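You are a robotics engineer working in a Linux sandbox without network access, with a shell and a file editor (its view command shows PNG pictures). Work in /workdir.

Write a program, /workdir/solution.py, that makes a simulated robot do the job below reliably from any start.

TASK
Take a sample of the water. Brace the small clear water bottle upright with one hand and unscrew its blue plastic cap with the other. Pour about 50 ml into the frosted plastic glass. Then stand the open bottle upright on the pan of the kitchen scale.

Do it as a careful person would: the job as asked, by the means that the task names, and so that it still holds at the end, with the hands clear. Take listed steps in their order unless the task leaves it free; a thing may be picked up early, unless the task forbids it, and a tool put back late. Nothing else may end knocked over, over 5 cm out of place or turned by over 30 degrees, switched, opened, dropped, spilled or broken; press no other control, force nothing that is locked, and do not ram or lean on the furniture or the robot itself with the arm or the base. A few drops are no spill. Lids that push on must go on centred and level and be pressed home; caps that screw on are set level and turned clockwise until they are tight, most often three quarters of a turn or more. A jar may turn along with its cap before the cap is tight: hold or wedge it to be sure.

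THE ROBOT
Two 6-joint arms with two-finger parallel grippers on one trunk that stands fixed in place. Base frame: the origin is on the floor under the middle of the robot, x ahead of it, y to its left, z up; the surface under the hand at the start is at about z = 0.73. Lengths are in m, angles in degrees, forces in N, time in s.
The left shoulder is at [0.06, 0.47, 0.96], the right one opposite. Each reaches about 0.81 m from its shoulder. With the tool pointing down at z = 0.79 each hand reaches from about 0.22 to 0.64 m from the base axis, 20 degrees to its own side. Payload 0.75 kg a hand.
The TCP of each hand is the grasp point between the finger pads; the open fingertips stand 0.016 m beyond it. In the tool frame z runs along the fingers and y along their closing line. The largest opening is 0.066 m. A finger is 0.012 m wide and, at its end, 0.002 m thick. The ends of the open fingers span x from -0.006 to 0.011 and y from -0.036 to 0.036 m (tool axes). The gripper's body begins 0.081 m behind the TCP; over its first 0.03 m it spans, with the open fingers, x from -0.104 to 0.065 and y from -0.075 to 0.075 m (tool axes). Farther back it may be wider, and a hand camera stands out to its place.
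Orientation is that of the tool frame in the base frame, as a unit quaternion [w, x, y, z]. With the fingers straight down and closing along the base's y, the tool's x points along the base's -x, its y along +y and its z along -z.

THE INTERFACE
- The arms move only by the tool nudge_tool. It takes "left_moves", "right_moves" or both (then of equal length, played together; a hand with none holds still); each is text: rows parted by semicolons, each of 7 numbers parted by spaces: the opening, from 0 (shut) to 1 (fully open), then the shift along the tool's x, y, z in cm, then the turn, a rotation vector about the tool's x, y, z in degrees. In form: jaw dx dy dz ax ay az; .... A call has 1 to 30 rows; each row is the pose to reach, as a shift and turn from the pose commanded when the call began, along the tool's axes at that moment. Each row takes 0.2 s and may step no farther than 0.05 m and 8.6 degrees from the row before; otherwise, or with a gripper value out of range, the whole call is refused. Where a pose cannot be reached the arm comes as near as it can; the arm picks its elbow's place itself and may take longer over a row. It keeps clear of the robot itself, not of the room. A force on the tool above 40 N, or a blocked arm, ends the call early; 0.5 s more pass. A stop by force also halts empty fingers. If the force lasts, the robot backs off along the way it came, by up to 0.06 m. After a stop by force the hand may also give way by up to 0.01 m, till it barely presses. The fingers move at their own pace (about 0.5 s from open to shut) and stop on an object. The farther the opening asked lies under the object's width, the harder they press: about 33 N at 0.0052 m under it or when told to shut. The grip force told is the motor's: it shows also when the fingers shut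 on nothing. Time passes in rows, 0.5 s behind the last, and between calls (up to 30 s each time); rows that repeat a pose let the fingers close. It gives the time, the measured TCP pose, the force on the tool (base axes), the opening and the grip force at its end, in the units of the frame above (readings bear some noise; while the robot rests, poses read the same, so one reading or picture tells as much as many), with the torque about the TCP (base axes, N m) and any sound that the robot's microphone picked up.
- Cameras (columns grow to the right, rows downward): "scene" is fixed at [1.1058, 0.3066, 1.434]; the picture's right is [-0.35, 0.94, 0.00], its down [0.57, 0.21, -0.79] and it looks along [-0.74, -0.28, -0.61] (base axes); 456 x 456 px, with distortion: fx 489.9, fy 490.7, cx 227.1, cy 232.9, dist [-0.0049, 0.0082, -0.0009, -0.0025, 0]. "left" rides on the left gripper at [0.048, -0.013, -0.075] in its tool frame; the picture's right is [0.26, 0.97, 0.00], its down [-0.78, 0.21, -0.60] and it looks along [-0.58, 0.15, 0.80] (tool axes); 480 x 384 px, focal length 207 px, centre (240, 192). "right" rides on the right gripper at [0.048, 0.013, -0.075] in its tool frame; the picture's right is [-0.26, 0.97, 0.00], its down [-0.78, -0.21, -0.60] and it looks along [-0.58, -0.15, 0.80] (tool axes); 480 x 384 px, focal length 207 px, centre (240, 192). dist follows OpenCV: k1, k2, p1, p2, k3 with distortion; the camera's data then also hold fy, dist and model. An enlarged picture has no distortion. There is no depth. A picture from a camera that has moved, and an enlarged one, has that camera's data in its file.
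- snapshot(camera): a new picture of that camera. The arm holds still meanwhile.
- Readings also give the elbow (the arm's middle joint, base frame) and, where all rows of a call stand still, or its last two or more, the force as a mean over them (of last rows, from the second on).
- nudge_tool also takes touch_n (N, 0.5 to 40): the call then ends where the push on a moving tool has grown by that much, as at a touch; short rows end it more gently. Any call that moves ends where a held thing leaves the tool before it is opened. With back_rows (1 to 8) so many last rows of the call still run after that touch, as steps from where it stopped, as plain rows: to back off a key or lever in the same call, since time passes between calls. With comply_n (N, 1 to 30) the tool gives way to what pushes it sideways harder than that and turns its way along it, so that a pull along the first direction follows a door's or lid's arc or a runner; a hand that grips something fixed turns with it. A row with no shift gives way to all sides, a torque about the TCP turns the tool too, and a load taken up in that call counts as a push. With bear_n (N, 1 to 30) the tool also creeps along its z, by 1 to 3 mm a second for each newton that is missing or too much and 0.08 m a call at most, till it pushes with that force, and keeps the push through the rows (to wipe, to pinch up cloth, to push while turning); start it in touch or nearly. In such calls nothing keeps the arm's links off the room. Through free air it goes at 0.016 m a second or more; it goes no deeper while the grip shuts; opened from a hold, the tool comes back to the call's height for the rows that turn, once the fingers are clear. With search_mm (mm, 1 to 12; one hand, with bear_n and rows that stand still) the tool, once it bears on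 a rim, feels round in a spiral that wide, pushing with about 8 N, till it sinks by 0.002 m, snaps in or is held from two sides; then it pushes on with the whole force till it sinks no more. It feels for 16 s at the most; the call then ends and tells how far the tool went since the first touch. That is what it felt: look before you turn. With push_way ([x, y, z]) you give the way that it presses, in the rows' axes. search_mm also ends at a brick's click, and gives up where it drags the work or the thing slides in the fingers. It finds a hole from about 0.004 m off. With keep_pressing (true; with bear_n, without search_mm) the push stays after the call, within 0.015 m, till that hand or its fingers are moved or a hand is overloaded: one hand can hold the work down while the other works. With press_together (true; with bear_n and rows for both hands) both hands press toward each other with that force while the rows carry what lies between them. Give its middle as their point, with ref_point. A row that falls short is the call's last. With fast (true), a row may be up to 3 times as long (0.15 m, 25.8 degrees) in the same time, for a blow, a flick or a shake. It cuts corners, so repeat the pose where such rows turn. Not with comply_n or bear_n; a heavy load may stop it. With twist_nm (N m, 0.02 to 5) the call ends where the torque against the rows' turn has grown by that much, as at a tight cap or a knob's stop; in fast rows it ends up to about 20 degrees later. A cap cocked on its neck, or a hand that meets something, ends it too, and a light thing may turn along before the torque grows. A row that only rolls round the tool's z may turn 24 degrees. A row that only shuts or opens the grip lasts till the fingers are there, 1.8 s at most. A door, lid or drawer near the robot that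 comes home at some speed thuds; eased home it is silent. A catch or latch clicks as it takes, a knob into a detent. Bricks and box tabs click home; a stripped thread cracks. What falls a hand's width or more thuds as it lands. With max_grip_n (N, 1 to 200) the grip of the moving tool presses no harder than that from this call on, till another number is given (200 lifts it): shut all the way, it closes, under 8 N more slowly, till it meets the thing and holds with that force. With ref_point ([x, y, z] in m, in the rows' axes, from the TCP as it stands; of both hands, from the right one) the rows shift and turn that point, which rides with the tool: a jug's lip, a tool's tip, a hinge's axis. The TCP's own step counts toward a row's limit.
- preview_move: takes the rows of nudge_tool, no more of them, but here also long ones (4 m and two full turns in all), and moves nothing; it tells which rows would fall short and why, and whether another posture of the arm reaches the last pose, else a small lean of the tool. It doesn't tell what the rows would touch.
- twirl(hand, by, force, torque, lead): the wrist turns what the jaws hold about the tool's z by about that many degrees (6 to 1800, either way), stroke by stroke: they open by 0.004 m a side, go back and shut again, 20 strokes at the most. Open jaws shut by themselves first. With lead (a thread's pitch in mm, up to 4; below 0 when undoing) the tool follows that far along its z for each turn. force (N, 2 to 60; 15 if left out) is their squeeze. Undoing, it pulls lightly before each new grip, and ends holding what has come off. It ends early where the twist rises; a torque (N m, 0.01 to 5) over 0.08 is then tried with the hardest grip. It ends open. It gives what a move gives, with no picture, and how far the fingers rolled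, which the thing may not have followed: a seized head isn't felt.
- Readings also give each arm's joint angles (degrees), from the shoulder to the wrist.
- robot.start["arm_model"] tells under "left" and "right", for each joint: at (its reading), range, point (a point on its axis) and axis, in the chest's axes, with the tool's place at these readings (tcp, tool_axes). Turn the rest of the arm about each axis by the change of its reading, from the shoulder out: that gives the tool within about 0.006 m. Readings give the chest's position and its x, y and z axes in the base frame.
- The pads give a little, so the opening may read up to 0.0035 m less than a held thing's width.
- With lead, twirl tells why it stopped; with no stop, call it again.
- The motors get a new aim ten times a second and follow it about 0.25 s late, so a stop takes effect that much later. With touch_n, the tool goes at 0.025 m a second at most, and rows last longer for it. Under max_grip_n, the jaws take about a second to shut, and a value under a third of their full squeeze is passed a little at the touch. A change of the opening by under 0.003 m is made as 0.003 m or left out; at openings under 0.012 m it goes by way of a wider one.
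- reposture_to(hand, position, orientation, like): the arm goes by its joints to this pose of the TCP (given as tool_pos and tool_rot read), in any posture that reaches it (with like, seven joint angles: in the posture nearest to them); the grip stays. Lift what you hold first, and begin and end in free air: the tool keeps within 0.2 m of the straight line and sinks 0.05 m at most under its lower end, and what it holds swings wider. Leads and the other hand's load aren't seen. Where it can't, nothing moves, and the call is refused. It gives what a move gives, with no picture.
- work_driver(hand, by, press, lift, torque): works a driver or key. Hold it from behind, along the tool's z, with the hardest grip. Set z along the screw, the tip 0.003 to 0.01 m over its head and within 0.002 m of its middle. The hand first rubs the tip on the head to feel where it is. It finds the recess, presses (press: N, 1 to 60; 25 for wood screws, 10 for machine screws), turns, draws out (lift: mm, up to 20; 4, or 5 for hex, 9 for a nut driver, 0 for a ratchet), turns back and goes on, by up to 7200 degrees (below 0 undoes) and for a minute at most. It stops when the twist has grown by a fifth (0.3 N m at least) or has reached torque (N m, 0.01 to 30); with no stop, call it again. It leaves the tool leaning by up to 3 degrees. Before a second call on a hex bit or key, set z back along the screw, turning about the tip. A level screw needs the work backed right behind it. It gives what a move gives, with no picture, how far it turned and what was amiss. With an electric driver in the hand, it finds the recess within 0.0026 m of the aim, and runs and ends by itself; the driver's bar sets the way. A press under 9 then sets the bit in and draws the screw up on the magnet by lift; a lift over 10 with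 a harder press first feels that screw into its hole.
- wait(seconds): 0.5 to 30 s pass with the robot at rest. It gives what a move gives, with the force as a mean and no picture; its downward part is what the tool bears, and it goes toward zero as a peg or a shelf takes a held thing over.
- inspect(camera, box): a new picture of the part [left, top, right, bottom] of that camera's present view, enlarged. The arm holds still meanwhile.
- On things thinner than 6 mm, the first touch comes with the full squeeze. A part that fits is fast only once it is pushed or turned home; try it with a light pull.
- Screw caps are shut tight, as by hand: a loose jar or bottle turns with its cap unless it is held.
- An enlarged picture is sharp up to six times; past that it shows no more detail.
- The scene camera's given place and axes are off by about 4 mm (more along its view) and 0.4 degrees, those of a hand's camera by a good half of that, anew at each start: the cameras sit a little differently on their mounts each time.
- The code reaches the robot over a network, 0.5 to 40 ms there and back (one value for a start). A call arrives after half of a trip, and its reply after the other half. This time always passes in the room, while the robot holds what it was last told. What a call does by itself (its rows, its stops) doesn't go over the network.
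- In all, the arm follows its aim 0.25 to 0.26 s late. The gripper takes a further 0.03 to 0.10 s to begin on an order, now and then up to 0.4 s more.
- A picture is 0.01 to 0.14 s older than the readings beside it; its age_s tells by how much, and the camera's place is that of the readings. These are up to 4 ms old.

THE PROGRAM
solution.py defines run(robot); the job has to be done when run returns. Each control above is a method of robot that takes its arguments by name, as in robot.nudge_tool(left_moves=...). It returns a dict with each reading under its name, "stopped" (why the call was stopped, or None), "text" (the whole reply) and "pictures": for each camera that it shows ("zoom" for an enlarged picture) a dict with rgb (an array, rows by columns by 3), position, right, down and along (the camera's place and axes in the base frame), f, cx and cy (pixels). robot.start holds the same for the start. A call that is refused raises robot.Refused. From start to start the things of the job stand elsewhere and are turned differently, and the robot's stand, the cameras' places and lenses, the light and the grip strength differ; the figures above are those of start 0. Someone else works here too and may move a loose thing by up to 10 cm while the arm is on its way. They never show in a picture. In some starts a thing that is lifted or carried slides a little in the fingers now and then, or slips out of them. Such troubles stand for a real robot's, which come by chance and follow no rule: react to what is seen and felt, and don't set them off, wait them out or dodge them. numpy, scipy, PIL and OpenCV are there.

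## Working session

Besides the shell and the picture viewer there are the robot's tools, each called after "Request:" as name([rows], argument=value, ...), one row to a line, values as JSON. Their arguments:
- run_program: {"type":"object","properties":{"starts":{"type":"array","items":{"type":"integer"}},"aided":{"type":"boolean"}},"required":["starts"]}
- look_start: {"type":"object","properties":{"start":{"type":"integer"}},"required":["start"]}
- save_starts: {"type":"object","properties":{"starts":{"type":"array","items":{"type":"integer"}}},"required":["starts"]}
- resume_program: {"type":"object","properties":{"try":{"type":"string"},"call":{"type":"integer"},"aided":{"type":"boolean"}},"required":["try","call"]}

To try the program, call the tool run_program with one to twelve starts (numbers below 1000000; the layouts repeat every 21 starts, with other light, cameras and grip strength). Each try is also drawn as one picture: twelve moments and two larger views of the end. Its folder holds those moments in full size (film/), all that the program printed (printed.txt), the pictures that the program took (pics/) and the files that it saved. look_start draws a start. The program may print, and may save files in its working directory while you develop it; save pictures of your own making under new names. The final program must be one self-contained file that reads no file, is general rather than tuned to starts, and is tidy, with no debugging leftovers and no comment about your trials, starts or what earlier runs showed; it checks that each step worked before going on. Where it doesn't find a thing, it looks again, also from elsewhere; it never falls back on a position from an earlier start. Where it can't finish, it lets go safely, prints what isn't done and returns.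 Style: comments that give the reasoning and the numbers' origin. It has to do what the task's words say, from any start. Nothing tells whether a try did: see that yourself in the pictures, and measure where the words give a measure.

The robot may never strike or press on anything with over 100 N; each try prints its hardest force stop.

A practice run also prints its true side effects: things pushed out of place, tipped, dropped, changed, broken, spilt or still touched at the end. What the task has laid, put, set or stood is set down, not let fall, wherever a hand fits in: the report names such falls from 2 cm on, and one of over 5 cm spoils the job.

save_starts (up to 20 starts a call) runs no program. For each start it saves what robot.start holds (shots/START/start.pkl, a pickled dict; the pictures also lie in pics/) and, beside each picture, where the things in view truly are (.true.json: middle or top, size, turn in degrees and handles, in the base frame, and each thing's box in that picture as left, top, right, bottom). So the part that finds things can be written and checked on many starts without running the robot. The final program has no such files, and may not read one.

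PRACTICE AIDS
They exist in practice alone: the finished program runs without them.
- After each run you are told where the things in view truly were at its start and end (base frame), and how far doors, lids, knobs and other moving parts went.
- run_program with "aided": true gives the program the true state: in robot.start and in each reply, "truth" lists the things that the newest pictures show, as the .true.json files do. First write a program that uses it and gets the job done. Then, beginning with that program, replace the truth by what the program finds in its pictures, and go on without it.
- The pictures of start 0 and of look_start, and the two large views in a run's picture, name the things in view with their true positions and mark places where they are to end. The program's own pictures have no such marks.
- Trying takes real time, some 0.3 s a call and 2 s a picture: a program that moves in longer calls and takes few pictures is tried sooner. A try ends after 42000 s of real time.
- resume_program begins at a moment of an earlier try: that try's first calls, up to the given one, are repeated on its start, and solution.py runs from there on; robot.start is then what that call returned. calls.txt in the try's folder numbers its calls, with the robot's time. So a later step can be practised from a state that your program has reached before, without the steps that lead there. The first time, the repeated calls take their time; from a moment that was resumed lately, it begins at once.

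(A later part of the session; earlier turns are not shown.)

Request:
run_program(starts=[7,1,12,26], aided=true)

```text
start 7: the program ran to its end; ended at 280 s after 209 calls; force stops 2, the hardest at 40 N; side effects: none; picture: runs/020_start7/film.png
truly, at the start (base frame, m): still water bottle middle [0.453, -0.029, 0.826], turned -159.0 degrees; frosted plastic glass middle [0.357, 0.0, 0.763], turned 53.0 degrees; kitchen scale pan top [0.61, 0.068, 0.748], turned 0.0 degrees; bottle cap middle [0.453, -0.029, 0.918], turned -159.0 degrees; wooden cube middle [0.555, 0.295, 0.75], turned -78.0 degrees; plastic spoon middle [0.267, -0.496, 0.785], turned -149.0 degrees; kitchen scale middle [0.61, 0.05, 0.739], turned 0.0 degrees; wooden cube middle [0.485, 0.41, 0.75], turned -49.0 degrees; wooden cube middle [0.585, 0.355, 0.75], turned -63.0 degrees; large plastic mug middle [0.251, -0.49, 0.773], turned 120.0 degrees
truly, at the end (base frame, m): still water bottle middle [0.334, -0.201, 0.826], turned -146.0 degrees; frosted plastic glass middle [0.357, 0.0, 0.763], turned 53.0 degrees; kitchen scale pan top [0.61, 0.068, 0.748], turned 0.0 degrees; steel nail middle [0.307, -0.714, 0.835], turned -97.0 degrees; steel nail middle [0.295, -0.803, 0.835], turned -97.0 degrees; steel nail middle [0.29, -0.85, 0.835], turned -97.0 degrees; steel nail middle [0.285, -0.897, 0.835], turned -97.0 degrees; polystyrene foam block middle [0.299, -0.802, 0.776], turned -97.0 degrees; plastic spoon middle [0.267, -0.496, 0.785], turned -149.0 degrees; large plastic mug middle [0.251, -0.49, 0.773], turned 120.0 degrees; measuring tape hook middle [0.46, -0.719, 0.747], slid to -0.0 (shut 0.0, open 0.045); bottle cap middle [0.511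, -0.269, 0.738], turned -25.0 degrees; tape lock slider middle [0.468, -0.748, 0.747], slid to 0.0 (shut 0.0, open 0.007); tape measure middle [0.501, -0.729, 0.747], turned -143.0 degrees; kitchen scale middle [0.61, 0.05, 0.739], turned 0.0 degrees
truly, parts that move: measuring tape hook slides from 0 (shut) to 45 (open) mm: -0 at the start, -0 to -0 on the way, -0 at the end; kitchen scale tare button slides from 0 (shut) to 2 (open) mm: -0 at the start, -0 to -0 on the way, -0 at the end; tape lock slider slides from 0 (shut) to 7 (open) mm: 0 at the start, 0 to 0 on the way, 0 at the end
trying again: the right arm stopped: stopped in row 3 (right hand): the force on the tool passed its limit at 40 N (the readings are from after the stop); the commanded pose is now the measured one
taking the bottle anew: the left arm stopped: it fell short
taking the bottle anew: the left arm stopped: it fell short
taking the bottle anew: the left arm stopped: it fell short
taking the bottle anew: the left arm stopped: it fell short
giving up: the bottle keeps slipping. Not done: pouring the sample, standing the bottle on the scale

start 1: the program ran to its end; ended at 232 s after 189 calls; force stops 0; side effects: bottle blue tipped; bottle blue is still touched; picture: runs/020_start1/film.png
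truly, at the start (base frame, m): still water bottle middle [0.576, -0.134, 0.826], turned -165.0 degrees; frosted plastic glass middle [0.492, 0.242, 0.763], turned -125.0 degrees; kitchen scale pan top [0.66, 0.118, 0.748], turned 0.0 degrees; steel nail middle [0.353, -0.707, 0.835], turned -97.0 degrees; steel nail middle [0.345, -0.753, 0.835], turned -97.0 degrees; steel nail middle [0.358, -0.663, 0.835], turned -97.0 degrees; steel nail middle [0.341, -0.8, 0.835], turned -97.0 degrees; steel nail middle [0.335, -0.847, 0.835], turned -97.0 degrees; polystyrene foam block middle [0.35, -0.752, 0.776], turned -97.0 degrees; measuring tape hook middle [0.511, -0.669, 0.747], slid to -0.0 (shut 0.0, open 0.045); tape lock slider middle [0.519, -0.697, 0.747], slid to 0.0 (shut 0.0, open 0.007); tape measure middle [0.551, -0.678, 0.747], turned -143.0 degrees; plastic spoon middle [0.317, -0.446, 0.785], turned -149.0 degrees; large plastic mug middle [0.301, -0.439, 0.773], turned 120.0 degrees; wrist strap middle [0.593, -0.75, 0.736]; yellow tape marker middle [0.559, -0.872, 0.73], turned -101.0 degrees
truly, at the end (base frame, m): still water bottle middle [0.451, 0.322, 0.856], turned -115.0 degrees; frosted plastic glass middle [0.492, 0.242, 0.763], turned -125.0 degrees; kitchen scale pan top [0.66, 0.118, 0.748], turned 0.0 degrees; wooden cube middle [0.605, 0.345, 0.75], turned -78.0 degrees; wooden cube middle [0.535, 0.46, 0.75], turned -49.0 degrees; wooden cube middle [0.635, 0.405, 0.75], turned -63.0 degrees; plastic spoon middle [0.317, -0.446, 0.785], turned -149.0 degrees; large plastic mug middle [0.301, -0.439, 0.773], turned 120.0 degrees; wooden cube middle [0.73, 0.262, 0.75], turned -82.0 degrees; kitchen scale middle [0.66, 0.1,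 0.739], turned 0.0 degrees; wooden cube middle [0.4, 0.6, 0.75], turned -90.0 degrees; steel nail middle [0.358, -0.663, 0.835], turned -97.0 degrees; sponge middle [0.6, 0.58, 0.746]; steel nail middle [0.353, -0.707, 0.835], turned -97.0 degrees; bottle cap middle [0.535, -0.311, 0.738], turned -18.0 degrees; kitchen scale tare button middle [0.715, 0.014, 0.749], slid to -0.0 (shut 0.0, open 0.002)
truly, parts that move: measuring tape hook slides from 0 (shut) to 45 (open) mm: -0 at the start, -0 to -0 on the way, -0 at the end; tape lock slider slides from 0 (shut) to 7 (open) mm: 0 at the start, 0 to 0 on the way, 0 at the end; kitchen scale tare button slides from 0 (shut) to 2 (open) mm: -0 at the start, -0 to -0 on the way, -0 at the end
trying again: the left arm cannot reach [0.47 0.31 0.94]
taking the bottle anew: the bottle has slipped
trying again: the left arm cannot reach [0.44 0.36 0.94]
taking the bottle anew: the bottle has slipped
trying again: the left arm cannot reach [0.44 0.36 0.94]
taking the bottle anew: the bottle has slipped
trying again: the left arm cannot reach [0.44 0.36 0.94]
taking the bottle anew: the bottle has slipped
giving up: the left arm cannot reach [0.44 0.36 0.94]. Not done: pouring the sample, standing the bottle on the scale
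trying again: the left arm cannot reach [0.44 0.36 0.94]
trying again: the left arm cannot reach [0.44 0.36 0.94]
trying again: the left arm cannot reach [0.44 0.36 0.94]
trying again: the left arm cannot reach [0.44 0.36 0.94]
a hand could not be cleared: the left arm cannot reach [0.44 0.36 0.94]

start 12: the program ran to its end; ended at 255 s after 253 calls; force stops 0; side effects: none; picture: runs/020_start12/film.png
truly, at the start (base frame, m): still water bottle middle [0.397, -0.067, 0.826], turned 95.0 degrees; frosted plastic glass middle [0.362, 0.029, 0.763], turned -117.0 degrees; kitchen scale pan top [0.61, 0.068, 0.748], turned 0.0 degrees; bottle cap middle [0.397, -0.067, 0.918], turned 95.0 degrees; plastic spoon middle [0.267, -0.496, 0.785], turned -149.0 degrees
truly, at the end (base frame, m): still water bottle middle [0.614, 0.067, 0.844], turned 158.0 degrees; frosted plastic glass middle [0.362, 0.029, 0.763], turned -117.0 degrees; kitchen scale pan top [0.61, 0.068, 0.748], turned 0.0 degrees; steel nail middle [0.308, -0.713, 0.835], turned -97.0 degrees; plastic spoon middle [0.267, -0.496, 0.785], turned -149.0 degrees; large plastic mug middle [0.251, -0.489, 0.773], turned 120.0 degrees; steel nail middle [0.303, -0.757, 0.835], turned -97.0 degrees; kitchen scale middle [0.61, 0.05, 0.739], turned 0.0 degrees; wooden cube middle [0.555, 0.295, 0.75], turned -78.0 degrees; wooden cube middle [0.68, 0.212, 0.75], turned -82.0 degrees; steel nail middle [0.295, -0.803, 0.835], turned -97.0 degrees; wooden cube middle [0.585, 0.355, 0.75], turned -63.0 degrees; kitchen scale tare button middle [0.665, -0.036, 0.749], slid to -0.0 (shut 0.0, open 0.002); steel nail middle [0.291, -0.85, 0.835], turned -97.0 degrees;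 polystyrene foam block middle [0.3, -0.802, 0.776], turned -97.0 degrees; tape measure middle [0.501, -0.728, 0.747], turned -143.0 degrees
truly, parts that move: kitchen scale tare button slides from 0 (shut) to 2 (open) mm: -0 at the start, -0 to -0 on the way, -0 at the end
poured 50 ml
done

start 26: the program ran to its end; ended at 218 s after 168 calls; force stops 0; side effects: none; picture: runs/020_start26/film.png
truly, at the start (base frame, m): still water bottle middle [0.523, -0.162, 0.826], turned -37.0 degrees; frosted plastic glass middle [0.394, 0.16, 0.763], turned 140.0 degrees; kitchen scale pan top [0.66, 0.118, 0.748], turned 0.0 degrees; steel nail middle [0.345, -0.753, 0.835], turned -97.0 degrees; steel nail middle [0.353, -0.708, 0.835], turned -97.0 degrees; steel nail middle [0.34, -0.8, 0.835], turned -97.0 degrees; steel nail middle [0.335, -0.847, 0.835], turned -97.0 degrees; polystyrene foam block middle [0.349, -0.752, 0.776], turned -97.0 degrees; measuring tape hook middle [0.51, -0.669, 0.747], slid to -0.0 (shut 0.0, open 0.045); tape lock slider middle [0.519, -0.698, 0.747], slid to 0.0 (shut 0.0, open 0.007); tape measure middle [0.551, -0.679, 0.747], turned -143.0 degrees; plastic spoon middle [0.317, -0.446, 0.785], turned -149.0 degrees; bottle cap middle [0.523, -0.162, 0.918], turned -37.0 degrees; large plastic mug middle [0.301, -0.44, 0.773], turned 120.0 degrees; wrist strap middle [0.592, -0.75, 0.736]; yellow tape marker middle [0.558, -0.873, 0.73], turned -101.0 degrees
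truly, at the end (base frame, m): still water bottle middle [0.452, -0.12, 0.826], turned -26.0 degrees; frosted plastic glass middle [0.394, 0.16, 0.763], turned 140.0 degrees; kitchen scale pan top [0.66, 0.118, 0.748], turned 0.0 degrees; steel nail middle [0.345, -0.753, 0.835], turned -97.0 degrees; steel nail middle [0.353, -0.708, 0.835], turned -97.0 degrees; steel nail middle [0.357, -0.664, 0.835], turned -97.0 degrees; polystyrene foam block middle [0.349, -0.752, 0.776], turned -97.0 degrees; plastic spoon middle [0.317, -0.446, 0.785], turned -149.0 degrees; kitchen scale middle [0.66, 0.1, 0.739], turned 0.0 degrees; large plastic mug middle [0.301, -0.44, 0.773], turned 120.0 degrees; bottle cap middle [0.515, -0.313, 0.738], turned 116.0 degrees; measuring tape hook middle [0.51, -0.669, 0.747], slid to -0.0 (shut 0.0, open 0.045); tape lock slider middle [0.519, -0.698, 0.747], slid to 0.0 (shut 0.0, open 0.007)
truly, parts that move: measuring tape hook slides from 0 (shut) to 45 (open) mm: -0 at the start, -0 to -0 on the way, -0 at the end; tape lock slider slides from 0 (shut) to 7 (open) mm: 0 at the start, 0 to 0 on the way, 0 at the end; kitchen scale tare button slides from 0 (shut) to 2 (open) mm: -0 at the start, -0 to -0 on the way, -0 at the end
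giving up: the hands cannot pour and watch where the glass stands. Not done: pouring the sample, standing the bottle on the scale
```

```bash
cd /workdir && grep -n -B7 -A3 "RAISE" runs/020_start7/log.txt | cut -c1-250 | sed -n 1,60p; grep -n "TEXT" runs/020_start7/log.txt | cut -c1-330 | head
```

```text
48-#59 t=71.9 << survey None bottle [0.453, -0.029, 0.826] -159.0 0 @ 71.9
49-#59 t=72.0 >> work_spot
50-#59 t=72.1 << work_spot [ 0.32  -0.2    0.918] bottle [0.453, -0.029, 0.826] -159.0 0 @ 71.9
51-#59 t=72.1 >> move_bottle [ 0.32  -0.2    0.918]
52-#59 t=72.2 >> take_cap 75 0 25
53-#61 t=80.7   r.glide at [ 451.  -36. 1014.] off [ 0.1 -1.6 -4.4] dq [-0.1  0.5 -0.2 -0.1  0.6 -0.3] sag [-0.1 -1.1 -0.2 -0.  -0.4  0. ] gap 0.0661 F [-2.2, -4.2, 2.0] q [47. 42. 36.  2. 88. -0.]
54-   TEXT 62 ['stops so far: 1, the hardest at 40 N', 'stopped in row 2 (right hand): the force on the tool passed its limit at 40 N (the readings are from after the stop); the commanded pose is now the measured one']
55:   RAISE move the right arm stopped: stopped in row 2 (right hand): the force on the tool passed its limit at 40 N (the readings are from after the stop); the commanded pose is now the measured one
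56:   RAISE take_cap the right arm stopped: stopped in row 2 (right hand): the force on the tool passed its limit at 40 N (the readings are from after the stop); the commanded pose is now the measured one
57:   RAISE move_bottle the right arm stopped: stopped in row 2 (right hand): the force on the tool passed its limit at 40 N (the readings are from after the stop); the commanded pose is now the measured one
58-   TEXT 63 ['stops so far: 1, the hardest at 40 N']
59-#63 t=82.7   r.swing at [ 451.  -35. 1010.] off [-0.  -0.1 -0.1] dq [-0.  -0.   0.1  0.  -0.1 -0. ] sag [-0.1 -1.1 -0.2 -0.  -0.4  0. ] gap 0.0661 F [-0.6, 0.8, 0.0] q [47. 41. 38.  2. 86.  0.]
60-   TEXT 64 ['stops so far: 2, the hardest at 40 N', 'stopped in row 3 (right hand): the force on the tool passed its limit at 40 N (the readings are from after the stop); the commanded pose is now the measured one']
61:   RAISE glide the right arm stopped: stopped in row 3 (right hand): the force on the tool passed its limit at 40 N (the readings are from after the stop); the commanded pose is now the measured one
62-#64 t=83.9 >> work_spot
63-#64 t=84.1 << work_spot [ 0.32  -0.2    0.918] bottle [0.453, -0.029, 0.826] -159.0 0 @ 83.8
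64-#64 t=84.1 >> move_bottle [ 0.32  -0.2    0.918]
--
205-#139 t=202.1 << lay_cap_down None bottle [0.323, -0.197, 0.826] -164.0 0 @ 202.1
206-#139 t=202.1 >> pour
207-#139 t=202.1 >> lift
208-HELD # 140 gap 0.0528 marks 555 change [ 0.  -0.2] [0.3 0.4] true-believed in tool [-0.5  1.3 -0.3] tilt 0 believed 0.1
209-   TEXT 141 ['stops so far: 2, the hardest at 40 N']
210-#141 t=203.3   l.move at [ 320. -199.  842.] off [ -2.    4.  -23.3] dq [-0.   1.6  0.3 -0.4 -0.   0.2] sag [ 0.1 -2.5 -0.8  0.6 -0.1 -0.4] gap 0.0528 F [9.7, -20.5, -18.2] q [ 65.  58.  70. -30. -29.  23.]
211-   TEXT 142 ['stops so far: 2, the hardest at 40 N']
212:   RAISE settle the left arm stopped: it fell short
213-#142 t=204.2 >> put_back
214-HELD # 143 gap 0.0528 marks 555 change [-0.1 -0.3] [-1.2  0.5] true-believed in tool [ 0.2  1.6 -1.1] tilt 1 believed 0.3
215-#143 t=204.3 >> set_down [ 0.3236 -0.1958  0.73  ] -78.54092897123597
--
242-#155 t=221.0   l.grip at [ 324. -205.  833.] off [-0.3 -0.2 -1.9] dq [ 0.   0.4 -0.2  0.1 -0.4  0.1] sag [ 0.  -1.4 -0.3  0.1 -0.1 -0.1] gap 0.0528 F [-3.5, 12.5, 6.3] q [ 65.  62.  66. -29. -31.  22.]
243-#156 t=221.1 << close_on_bottle True bottle [0.325, -0.198, 0.826] -164.0 0 @ 221.0
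244-HELD # 157 gap 0.0528 marks 491 change [-0.  0.] [-0.  0.] true-believed in tool [ 0.2  1.8 -1.3] tilt 0 believed 0.0
245-   TEXT 158 ['stops so far: 2, the hardest at 40 N']
246-#158 t=222.9   l.move at [ 321. -203.  847.] off [ -2.9   1.4 -15.8] dq [ 0.3  1.1  0.1  0.3  0.7 -0.4] sag [-0.2 -2.3 -0.4 -0.2 -0.6  0.2] gap 0.0528 F [8.2, -19.3, -13.5] q [ 65.  59.  68. -31. -28.  24.]
247-   TEXT 159 ['stops so far: 2, the hardest at 40 N']
248-   TEXT 160 ['stops so far: 2, the hardest at 40 N']
249:   RAISE settle the left arm stopped: it fell short
250-#160 t=224.7 >> put_back
251-HELD # 161 gap 0.0525 marks 491 change [14.6 -0.1] [-1.   0.4] true-believed in tool [ 0.1  1.7 -1.1] tilt 1 believed 0.3
252-#161 t=224.8 >> set_down [ 0.3235 -0.1996  0.73  ] -78.54092897123597
--
279-   TEXT 174 ['stops so far: 2, the hardest at 40 N']
280-#174 t=241.8   l.grip at [ 330. -202.  834.] off [-0.  -0.2 -1.2] dq [-0.   0.3 -0.2 -0.2 -0.3  0.4] sag [ 0.2 -1.2 -0.6  0.5  0.  -0.4] gap 0.0532 F [-3.6, 12.8, 6.4] q [ 64.  62.  66. -30. -31.  23.]
281-#175 t=241.9 << close_on_bottle True bottle [0.33, -0.196, 0.826] -149.0 0 @ 241.8
282-HELD # 176 gap 0.0532 marks 499 change [-0.  0.] [-0. -0.] true-believed in tool [ 0.2  1.5 -1.1] tilt 0 believed 0.0
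283-   TEXT 177 ['stops so far: 2, the hardest at 40 N']
284-#177 t=243.1   l.move at [ 328. -199.  839.] off [ -1.5   3.4 -24.5] dq [ 0.1  1.7  0.1  0.2  0.8 -0.2] sag [ 0.2 -2.6 -0.6  0.3 -0.7 -0.2] gap 0.0532 F [9.2, -21.1, -17.9] q [ 64.  59.  68. -32. -28.  26.]
285-   TEXT 178 ['stops so far: 2, the hardest at 40 N']
286:   RAISE settle the left arm stopped: it fell short
287-#178 t=244.0 >> put_back
288-HELD # 179 gap 0.0532 marks 499 change [-0.2 -0.1] [-2.   0.4] true-believed in tool [ 0.4  1.2 -0.5] tilt 0 believed 0.6
289-#179 t=244.1 >> set_down [ 0.3288 -0.1974  0.73  ] -78.54092897123597
--
321-   TEXT 197 ['stops so far: 2, the hardest at 40 N']
322-#197 t=266.0   l.grip at [ 331. -206.  838.] off [ 0.2 -1.   3.4] dq [-0.1 -0.2 -0.3 -0.8 -0.   0.3] sag [ 0.  -1.3 -0.6 -0.1 -0.   0.2] gap 0.0528 F [-6.6, 14.9, 6.5] q [ 64.  62.  65. -31. -30.  24.]
323-#198 t=266.1 << close_on_bottle True bottle [0.331, -0.199, 0.826] -148.0 0 @ 266.0
324-HELD # 199 gap 0.0528 marks 555 change [-0.  0.] [-0.  0.] true-believed in tool [ 0.2  1.7 -1.1] tilt 0 believed 0.0
325-   TEXT 200 ['stops so far: 2, the hardest at 40 N']
326-#200 t=267.6   l.move at [ 329. -202.  839.] off [ -2.1   4.3 -29.8] dq [ 0.   2.3  0.2  0.1 -0.  -0.2] sag [ 0.  -3.1 -0.8 -0.2 -0.   0.4] gap 0.0528 F [11.3, -24.9, -20.8] q [ 64.  60.  67. -33. -28.  26.]
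54:   TEXT 62 ['stops so far: 1, the hardest at 40 N', 'stopped in row 2 (right hand): the force on the tool passed its limit at 40 N (the readings are from after the stop); the commanded pose is now the measured one']
58:   TEXT 63 ['stops so far: 1, the hardest at 40 N']
60:   TEXT 64 ['stops so far: 2, the hardest at 40 N', 'stopped in row 3 (right hand): the force on the tool passed its limit at 40 N (the readings are from after the stop); the commanded pose is now the measured one']
66:   TEXT 65 ['stops so far: 2, the hardest at 40 N']
68:   TEXT 66 ['stops so far: 2, the hardest at 40 N']
70:   TEXT 67 ['stops so far: 2, the hardest at 40 N']
74:   TEXT 69 ['stops so far: 2, the hardest at 40 N']
76:   TEXT 70 ['stops so far: 2, the hardest at 40 N']
77:   TEXT 71 ['stops so far: 2, the hardest at 40 N']
80:   TEXT 73 ['stops so far: 2, the hardest at 40 N']
```

```bash
cd /workdir && grep -n -A70 ">> pour" runs/020_start1/log.txt | grep -v "stops so far" | cut -c1-230 | head -64; grep -h TEXT runs/*/log.txt | grep -v "stops so far" | cut -d' ' -f6- | cut -c1-200 | sed 's/[0-9.]\+/N/g' | sort | uniq -c | sort -rn | head
```

```text
131:#139 t=182.5 >> pour
132-#139 t=182.5 >> lift
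133-HELD # 140 gap 0.052 marks 411 change [-0.1 -0.5] [-0.1  0.8] true-believed in tool [-0.1 -1.6 -1. ] tilt 0 believed 0.5
134-#141 t=183.9   l.move at [ 450. -129.  848.] off [ -1.8   1.6 -18.8] dq [-0.1  1.6 -0.3 -1.   0.2  0.6] sag [ 0.  -2.5 -0.3  0.6 -0.4 -0.2] gap 0.052 F [12.7, -16.7, -16.1] q [ 51.  57.  71. -26. -28.  24.]
135-#143 t=185.8   l.settle at [ 452. -130.  866.] off [-0.1  0.4 -1.4] dq [-0.   0.1  0.1  0.   0.1  0.1] sag [ 0.1 -2.9 -0.5  0.5 -0.4 -0.3] gap 0.052 F [-0.6, 0.2, -11.9] q [ 51.  55.  72. -25. -28.  23.]
136-HELD # 144 gap 0.052 marks 411 change [-0.3 -0.5] [-1.2  0.8] true-believed in tool [ 0.1 -1.5 -1.4] tilt 0 believed 1.0
137-#145 t=187.6   l.move at [ 452. -131.  938.] off [-0.5  0.5  0.7] dq [-0.  -0.1  0.3  0.7 -0.5 -0.5] sag [ 0.1 -2.8 -0.8 -0.  -0.   0.2] gap 0.052 F [1.2, -0.7, -11.9] q [ 51.  47.  72. -35. -21.  34.]
138-#145 t=187.6   l.settle at [ 452. -131.  938.] off [-0.5  0.5  0.7] dq [-0.  -0.1  0.3  0.7 -0.5 -0.5] sag [ 0.1 -2.8 -0.8 -0.  -0.   0.2] gap 0.052 F [1.2, -0.7, -11.9] q [ 51.  47.  72. -35. -21.  34.]
139-HELD # 146 gap 0.052 marks 411 change [-0.2 -0.5] [-1.1  0.9] true-believed in tool [ 0.8 -1.7 -0.5] tilt 1 believed 0.3
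140-#146 t=187.7 << lift None bottle [0.448, -0.126, 0.926] -154.0 1 @ 187.6
141-#147 t=187.9 sight scene glass True  miss 0.4 err [1.6 0.5 0.3]
142-#147 t=187.9 >> plan_pour
143-#147 t=188.3 << plan_pour ((np.float64(-62.6847832940407), np.float64(-17.6847832940407)), array([ 0.9273,  0.795 ,  0.7473, -0.0607,  1.0425, -2.7671])) bottle [0.448, -0.126, 0.926] -154.0 1 @ 187.8
144-#148 t=194.7   l.move at [467. 305. 949.] off [ 2.2 -1.9 12.1] dq [ 0.1 -1.3 -0.4 -0.1  0.   0.1] sag [ 0.  -1.8 -0.4 -0.  -0.   0.2] gap 0.052 F [11.3, -6.4, -11.5] q [ 23.   8. 144.  13. -52.  -4.]
145-#150 t=205.2   r.glide at [467.  47. 953.] off [-2.5 -0.2 -9.4] dq [ 0.1  0.4  0.7  0.1 -0.2  0. ] sag [-0.  -1.  -1.   0.2  0.3 -0.1] gap 0.066 F [-17.3, -23.6, -4.2] q [  53.   46.   44.   -3.   60. -159.]
146-#151 t=206.1   r.settle at [468.  48. 959.] off [-0.7  0.3 -3.6] dq [ 0.1  0.2  0.1 -0.1 -0.  -0.1] sag [-0.1 -1.2 -1.1  0.2  0.3 -0. ] gap 0.066 F [-0.4, 1.0, -4.6] q [  53.   46.   43.   -4.   60. -159.]
147-#152 t=206.2 sight right glass True  miss 0.7 err [1.4 1.4 0.4]
148-HELD # 153 gap 0.052 marks 411 change [ 8.3 -0.3] [-2.9 -1.1] true-believed in tool [ 1.9 -0.3 -2.9] tilt 2 believed 3.7
149-#154 t=208.9   l.move at [466. 306. 871.] off [-0.3 -0.9  2. ] dq [-0.1 -0.4  0.1 -0.2  0.4  0.7] sag [ 0.1 -1.4 -0.5  0.2 -0.4 -0.4] gap 0.052 F [-9.5, 7.5, 1.5] q [ 30.  12. 133.  66. -25. -74.]
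150-#157 t=211.7   l.settle at [466. 308. 869.] off [-0.3  0.7 -0.8] dq [-0.1  0.1  0.2 -0.4 -0.1  0.5] sag [ 0.2 -1.4 -0.3  0.6 -0.4 -1. ] gap 0.052 F [2.1, 2.1, 1.9] q [ 30.  13. 133.  66. -26. -74.]
151-GAUGE #159 t=211.79 tilt 39.9 V 0.0 run 0 fit 0.0 flow 0.0
152-HELD # 160 gap 0.052 marks 411 change [8.4 0.1] [-10.7  -0.9] true-believed in tool [ 5.6 -0.2 -1.1] tilt 36 believed 34.8
153-GAUGE #162 t=212.84 tilt 42.4 V 0.0 run 0 fit 0.0 flow 0.0
154-GAUGE #164 t=213.75 tilt 44.0 V 0.0 run 0 fit 0.0 flow 0.0
155-GAUGE #166 t=214.55 tilt 45.7 V 0.0 run 0 fit 0.0 flow 0.0
156-GAUGE #168 t=215.25 tilt 48.0 V 0.0 run 0 fit 0.0 flow 0.0
157-GAUGE #170 t=216.05 tilt 50.2 V 0.0 run 0 fit 0.0 flow 0.0
158-HELD # 171 gap 0.052 marks 411 change [8.3 1.3] [-22.6  -1. ] true-believed in tool [ 7.3 -0.6  0.5] tilt 43 believed 42.4
159-   RAISE move the left arm cannot reach [0.47 0.31 0.94]
160-#174 t=227.7   r.glide at [ 356. -416. 1059.] off [0.7 1.8 8.6] dq [ 0.2 -0.6 -1.1  0.2  0.6  0.3] sag [-0.3 -0.8 -0.3  0.1 -0.2 -0.2] gap 0.066 F [12.6, 3.8, 4.8] q [ 11. -12. 104.  -2.  86.   0.]
161-   RAISE pour the left arm cannot reach [0.47 0.31 0.94]
162:#174 t=227.7 >> pour
163-#174 t=227.7 >> lift
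164-HELD # 175 gap 0.052 marks 411 change [7.6 1.5] [-28.9  -1.1] true-believed in tool [ 7.6 -0.1  2. ] tilt 37 believed 35.5
165-#175 t=227.8 >> put_back
166-HELD # 176 gap 0.052 marks 411 change [7.6 1.4] [-29.  -1.] true-believed in tool [ 7.7 -0.1  2. ] tilt 37 believed 35.4
167-   RAISE move the left arm cannot reach [0.44 0.36 0.94]
168-   RAISE put_back the left arm cannot reach [0.44 0.36 0.94]
169-   RAISE lift the left arm cannot reach [0.44 0.36 0.94]
170-   RAISE pour the left arm cannot reach [0.44 0.36 0.94]
171:#176 t=227.9 >> pour
172-#176 t=227.9 >> lift
173-HELD # 177 gap 0.052 marks 411 change [7.6 1.4] [-28.8  -1. ] true-believed in tool [ 7.6 -0.1  2.1] tilt 37 believed 35.5
174-#177 t=228.1 >> put_back
175-HELD # 178 gap 0.052 marks 411 change [7.6 1.5] [-28.9  -1.1] true-believed in tool [ 7.6 -0.1  2. ] tilt 37 believed 35.4
176-   RAISE move the left arm cannot reach [0.44 0.36 0.94]
177-   RAISE put_back the left arm cannot reach [0.44 0.36 0.94]
178-   RAISE lift the left arm cannot reach [0.44 0.36 0.94]
179-   RAISE pour the left arm cannot reach [0.44 0.36 0.94]
180:#178 t=228.2 >> pour
181-#178 t=228.2 >> lift
182-HELD # 179 gap 0.052 marks 411 change [7.6 1.5] [-29.   -1.1] true-believed in tool [7.2 0.3 1.2] tilt 37 believed 35.4
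183-#179 t=228.3 >> put_back
184-HELD # 180 gap 0.052 marks 411 change [7.6 1.5] [-28.9  -1. ] true-believed in tool [7.2 0.3 1.2] tilt 37 believed 35.5
185-   RAISE move the left arm cannot reach [0.44 0.36 0.94]
186-   RAISE put_back the left arm cannot reach [0.44 0.36 0.94]
187-   RAISE lift the left arm cannot reach [0.44 0.36 0.94]
188-   RAISE pour the left arm cannot reach [0.44 0.36 0.94]
189:#180 t=228.4 >> pour
190-#180 t=228.4 >> lift
191-HELD # 181 gap 0.052 marks 411 change [7.5 1.5] [-29.1  -1.1] true-believed in tool [7.3 0.3 1.2] tilt 37 believed 35.3
192-#181 t=228.6 >> put_back
193-HELD # 182 gap 0.052 marks 411 change [7.5 1.5] [-29.1  -1.1] true-believed in tool [7.3 0.3 1.2] tilt 37 believed 35.3
194-   RAISE move the left arm cannot reach [0.44 0.36 0.94]
      1 ['stopped in row N (left hand): the held thing left the tool; the commanded pose is now the measured one']
```

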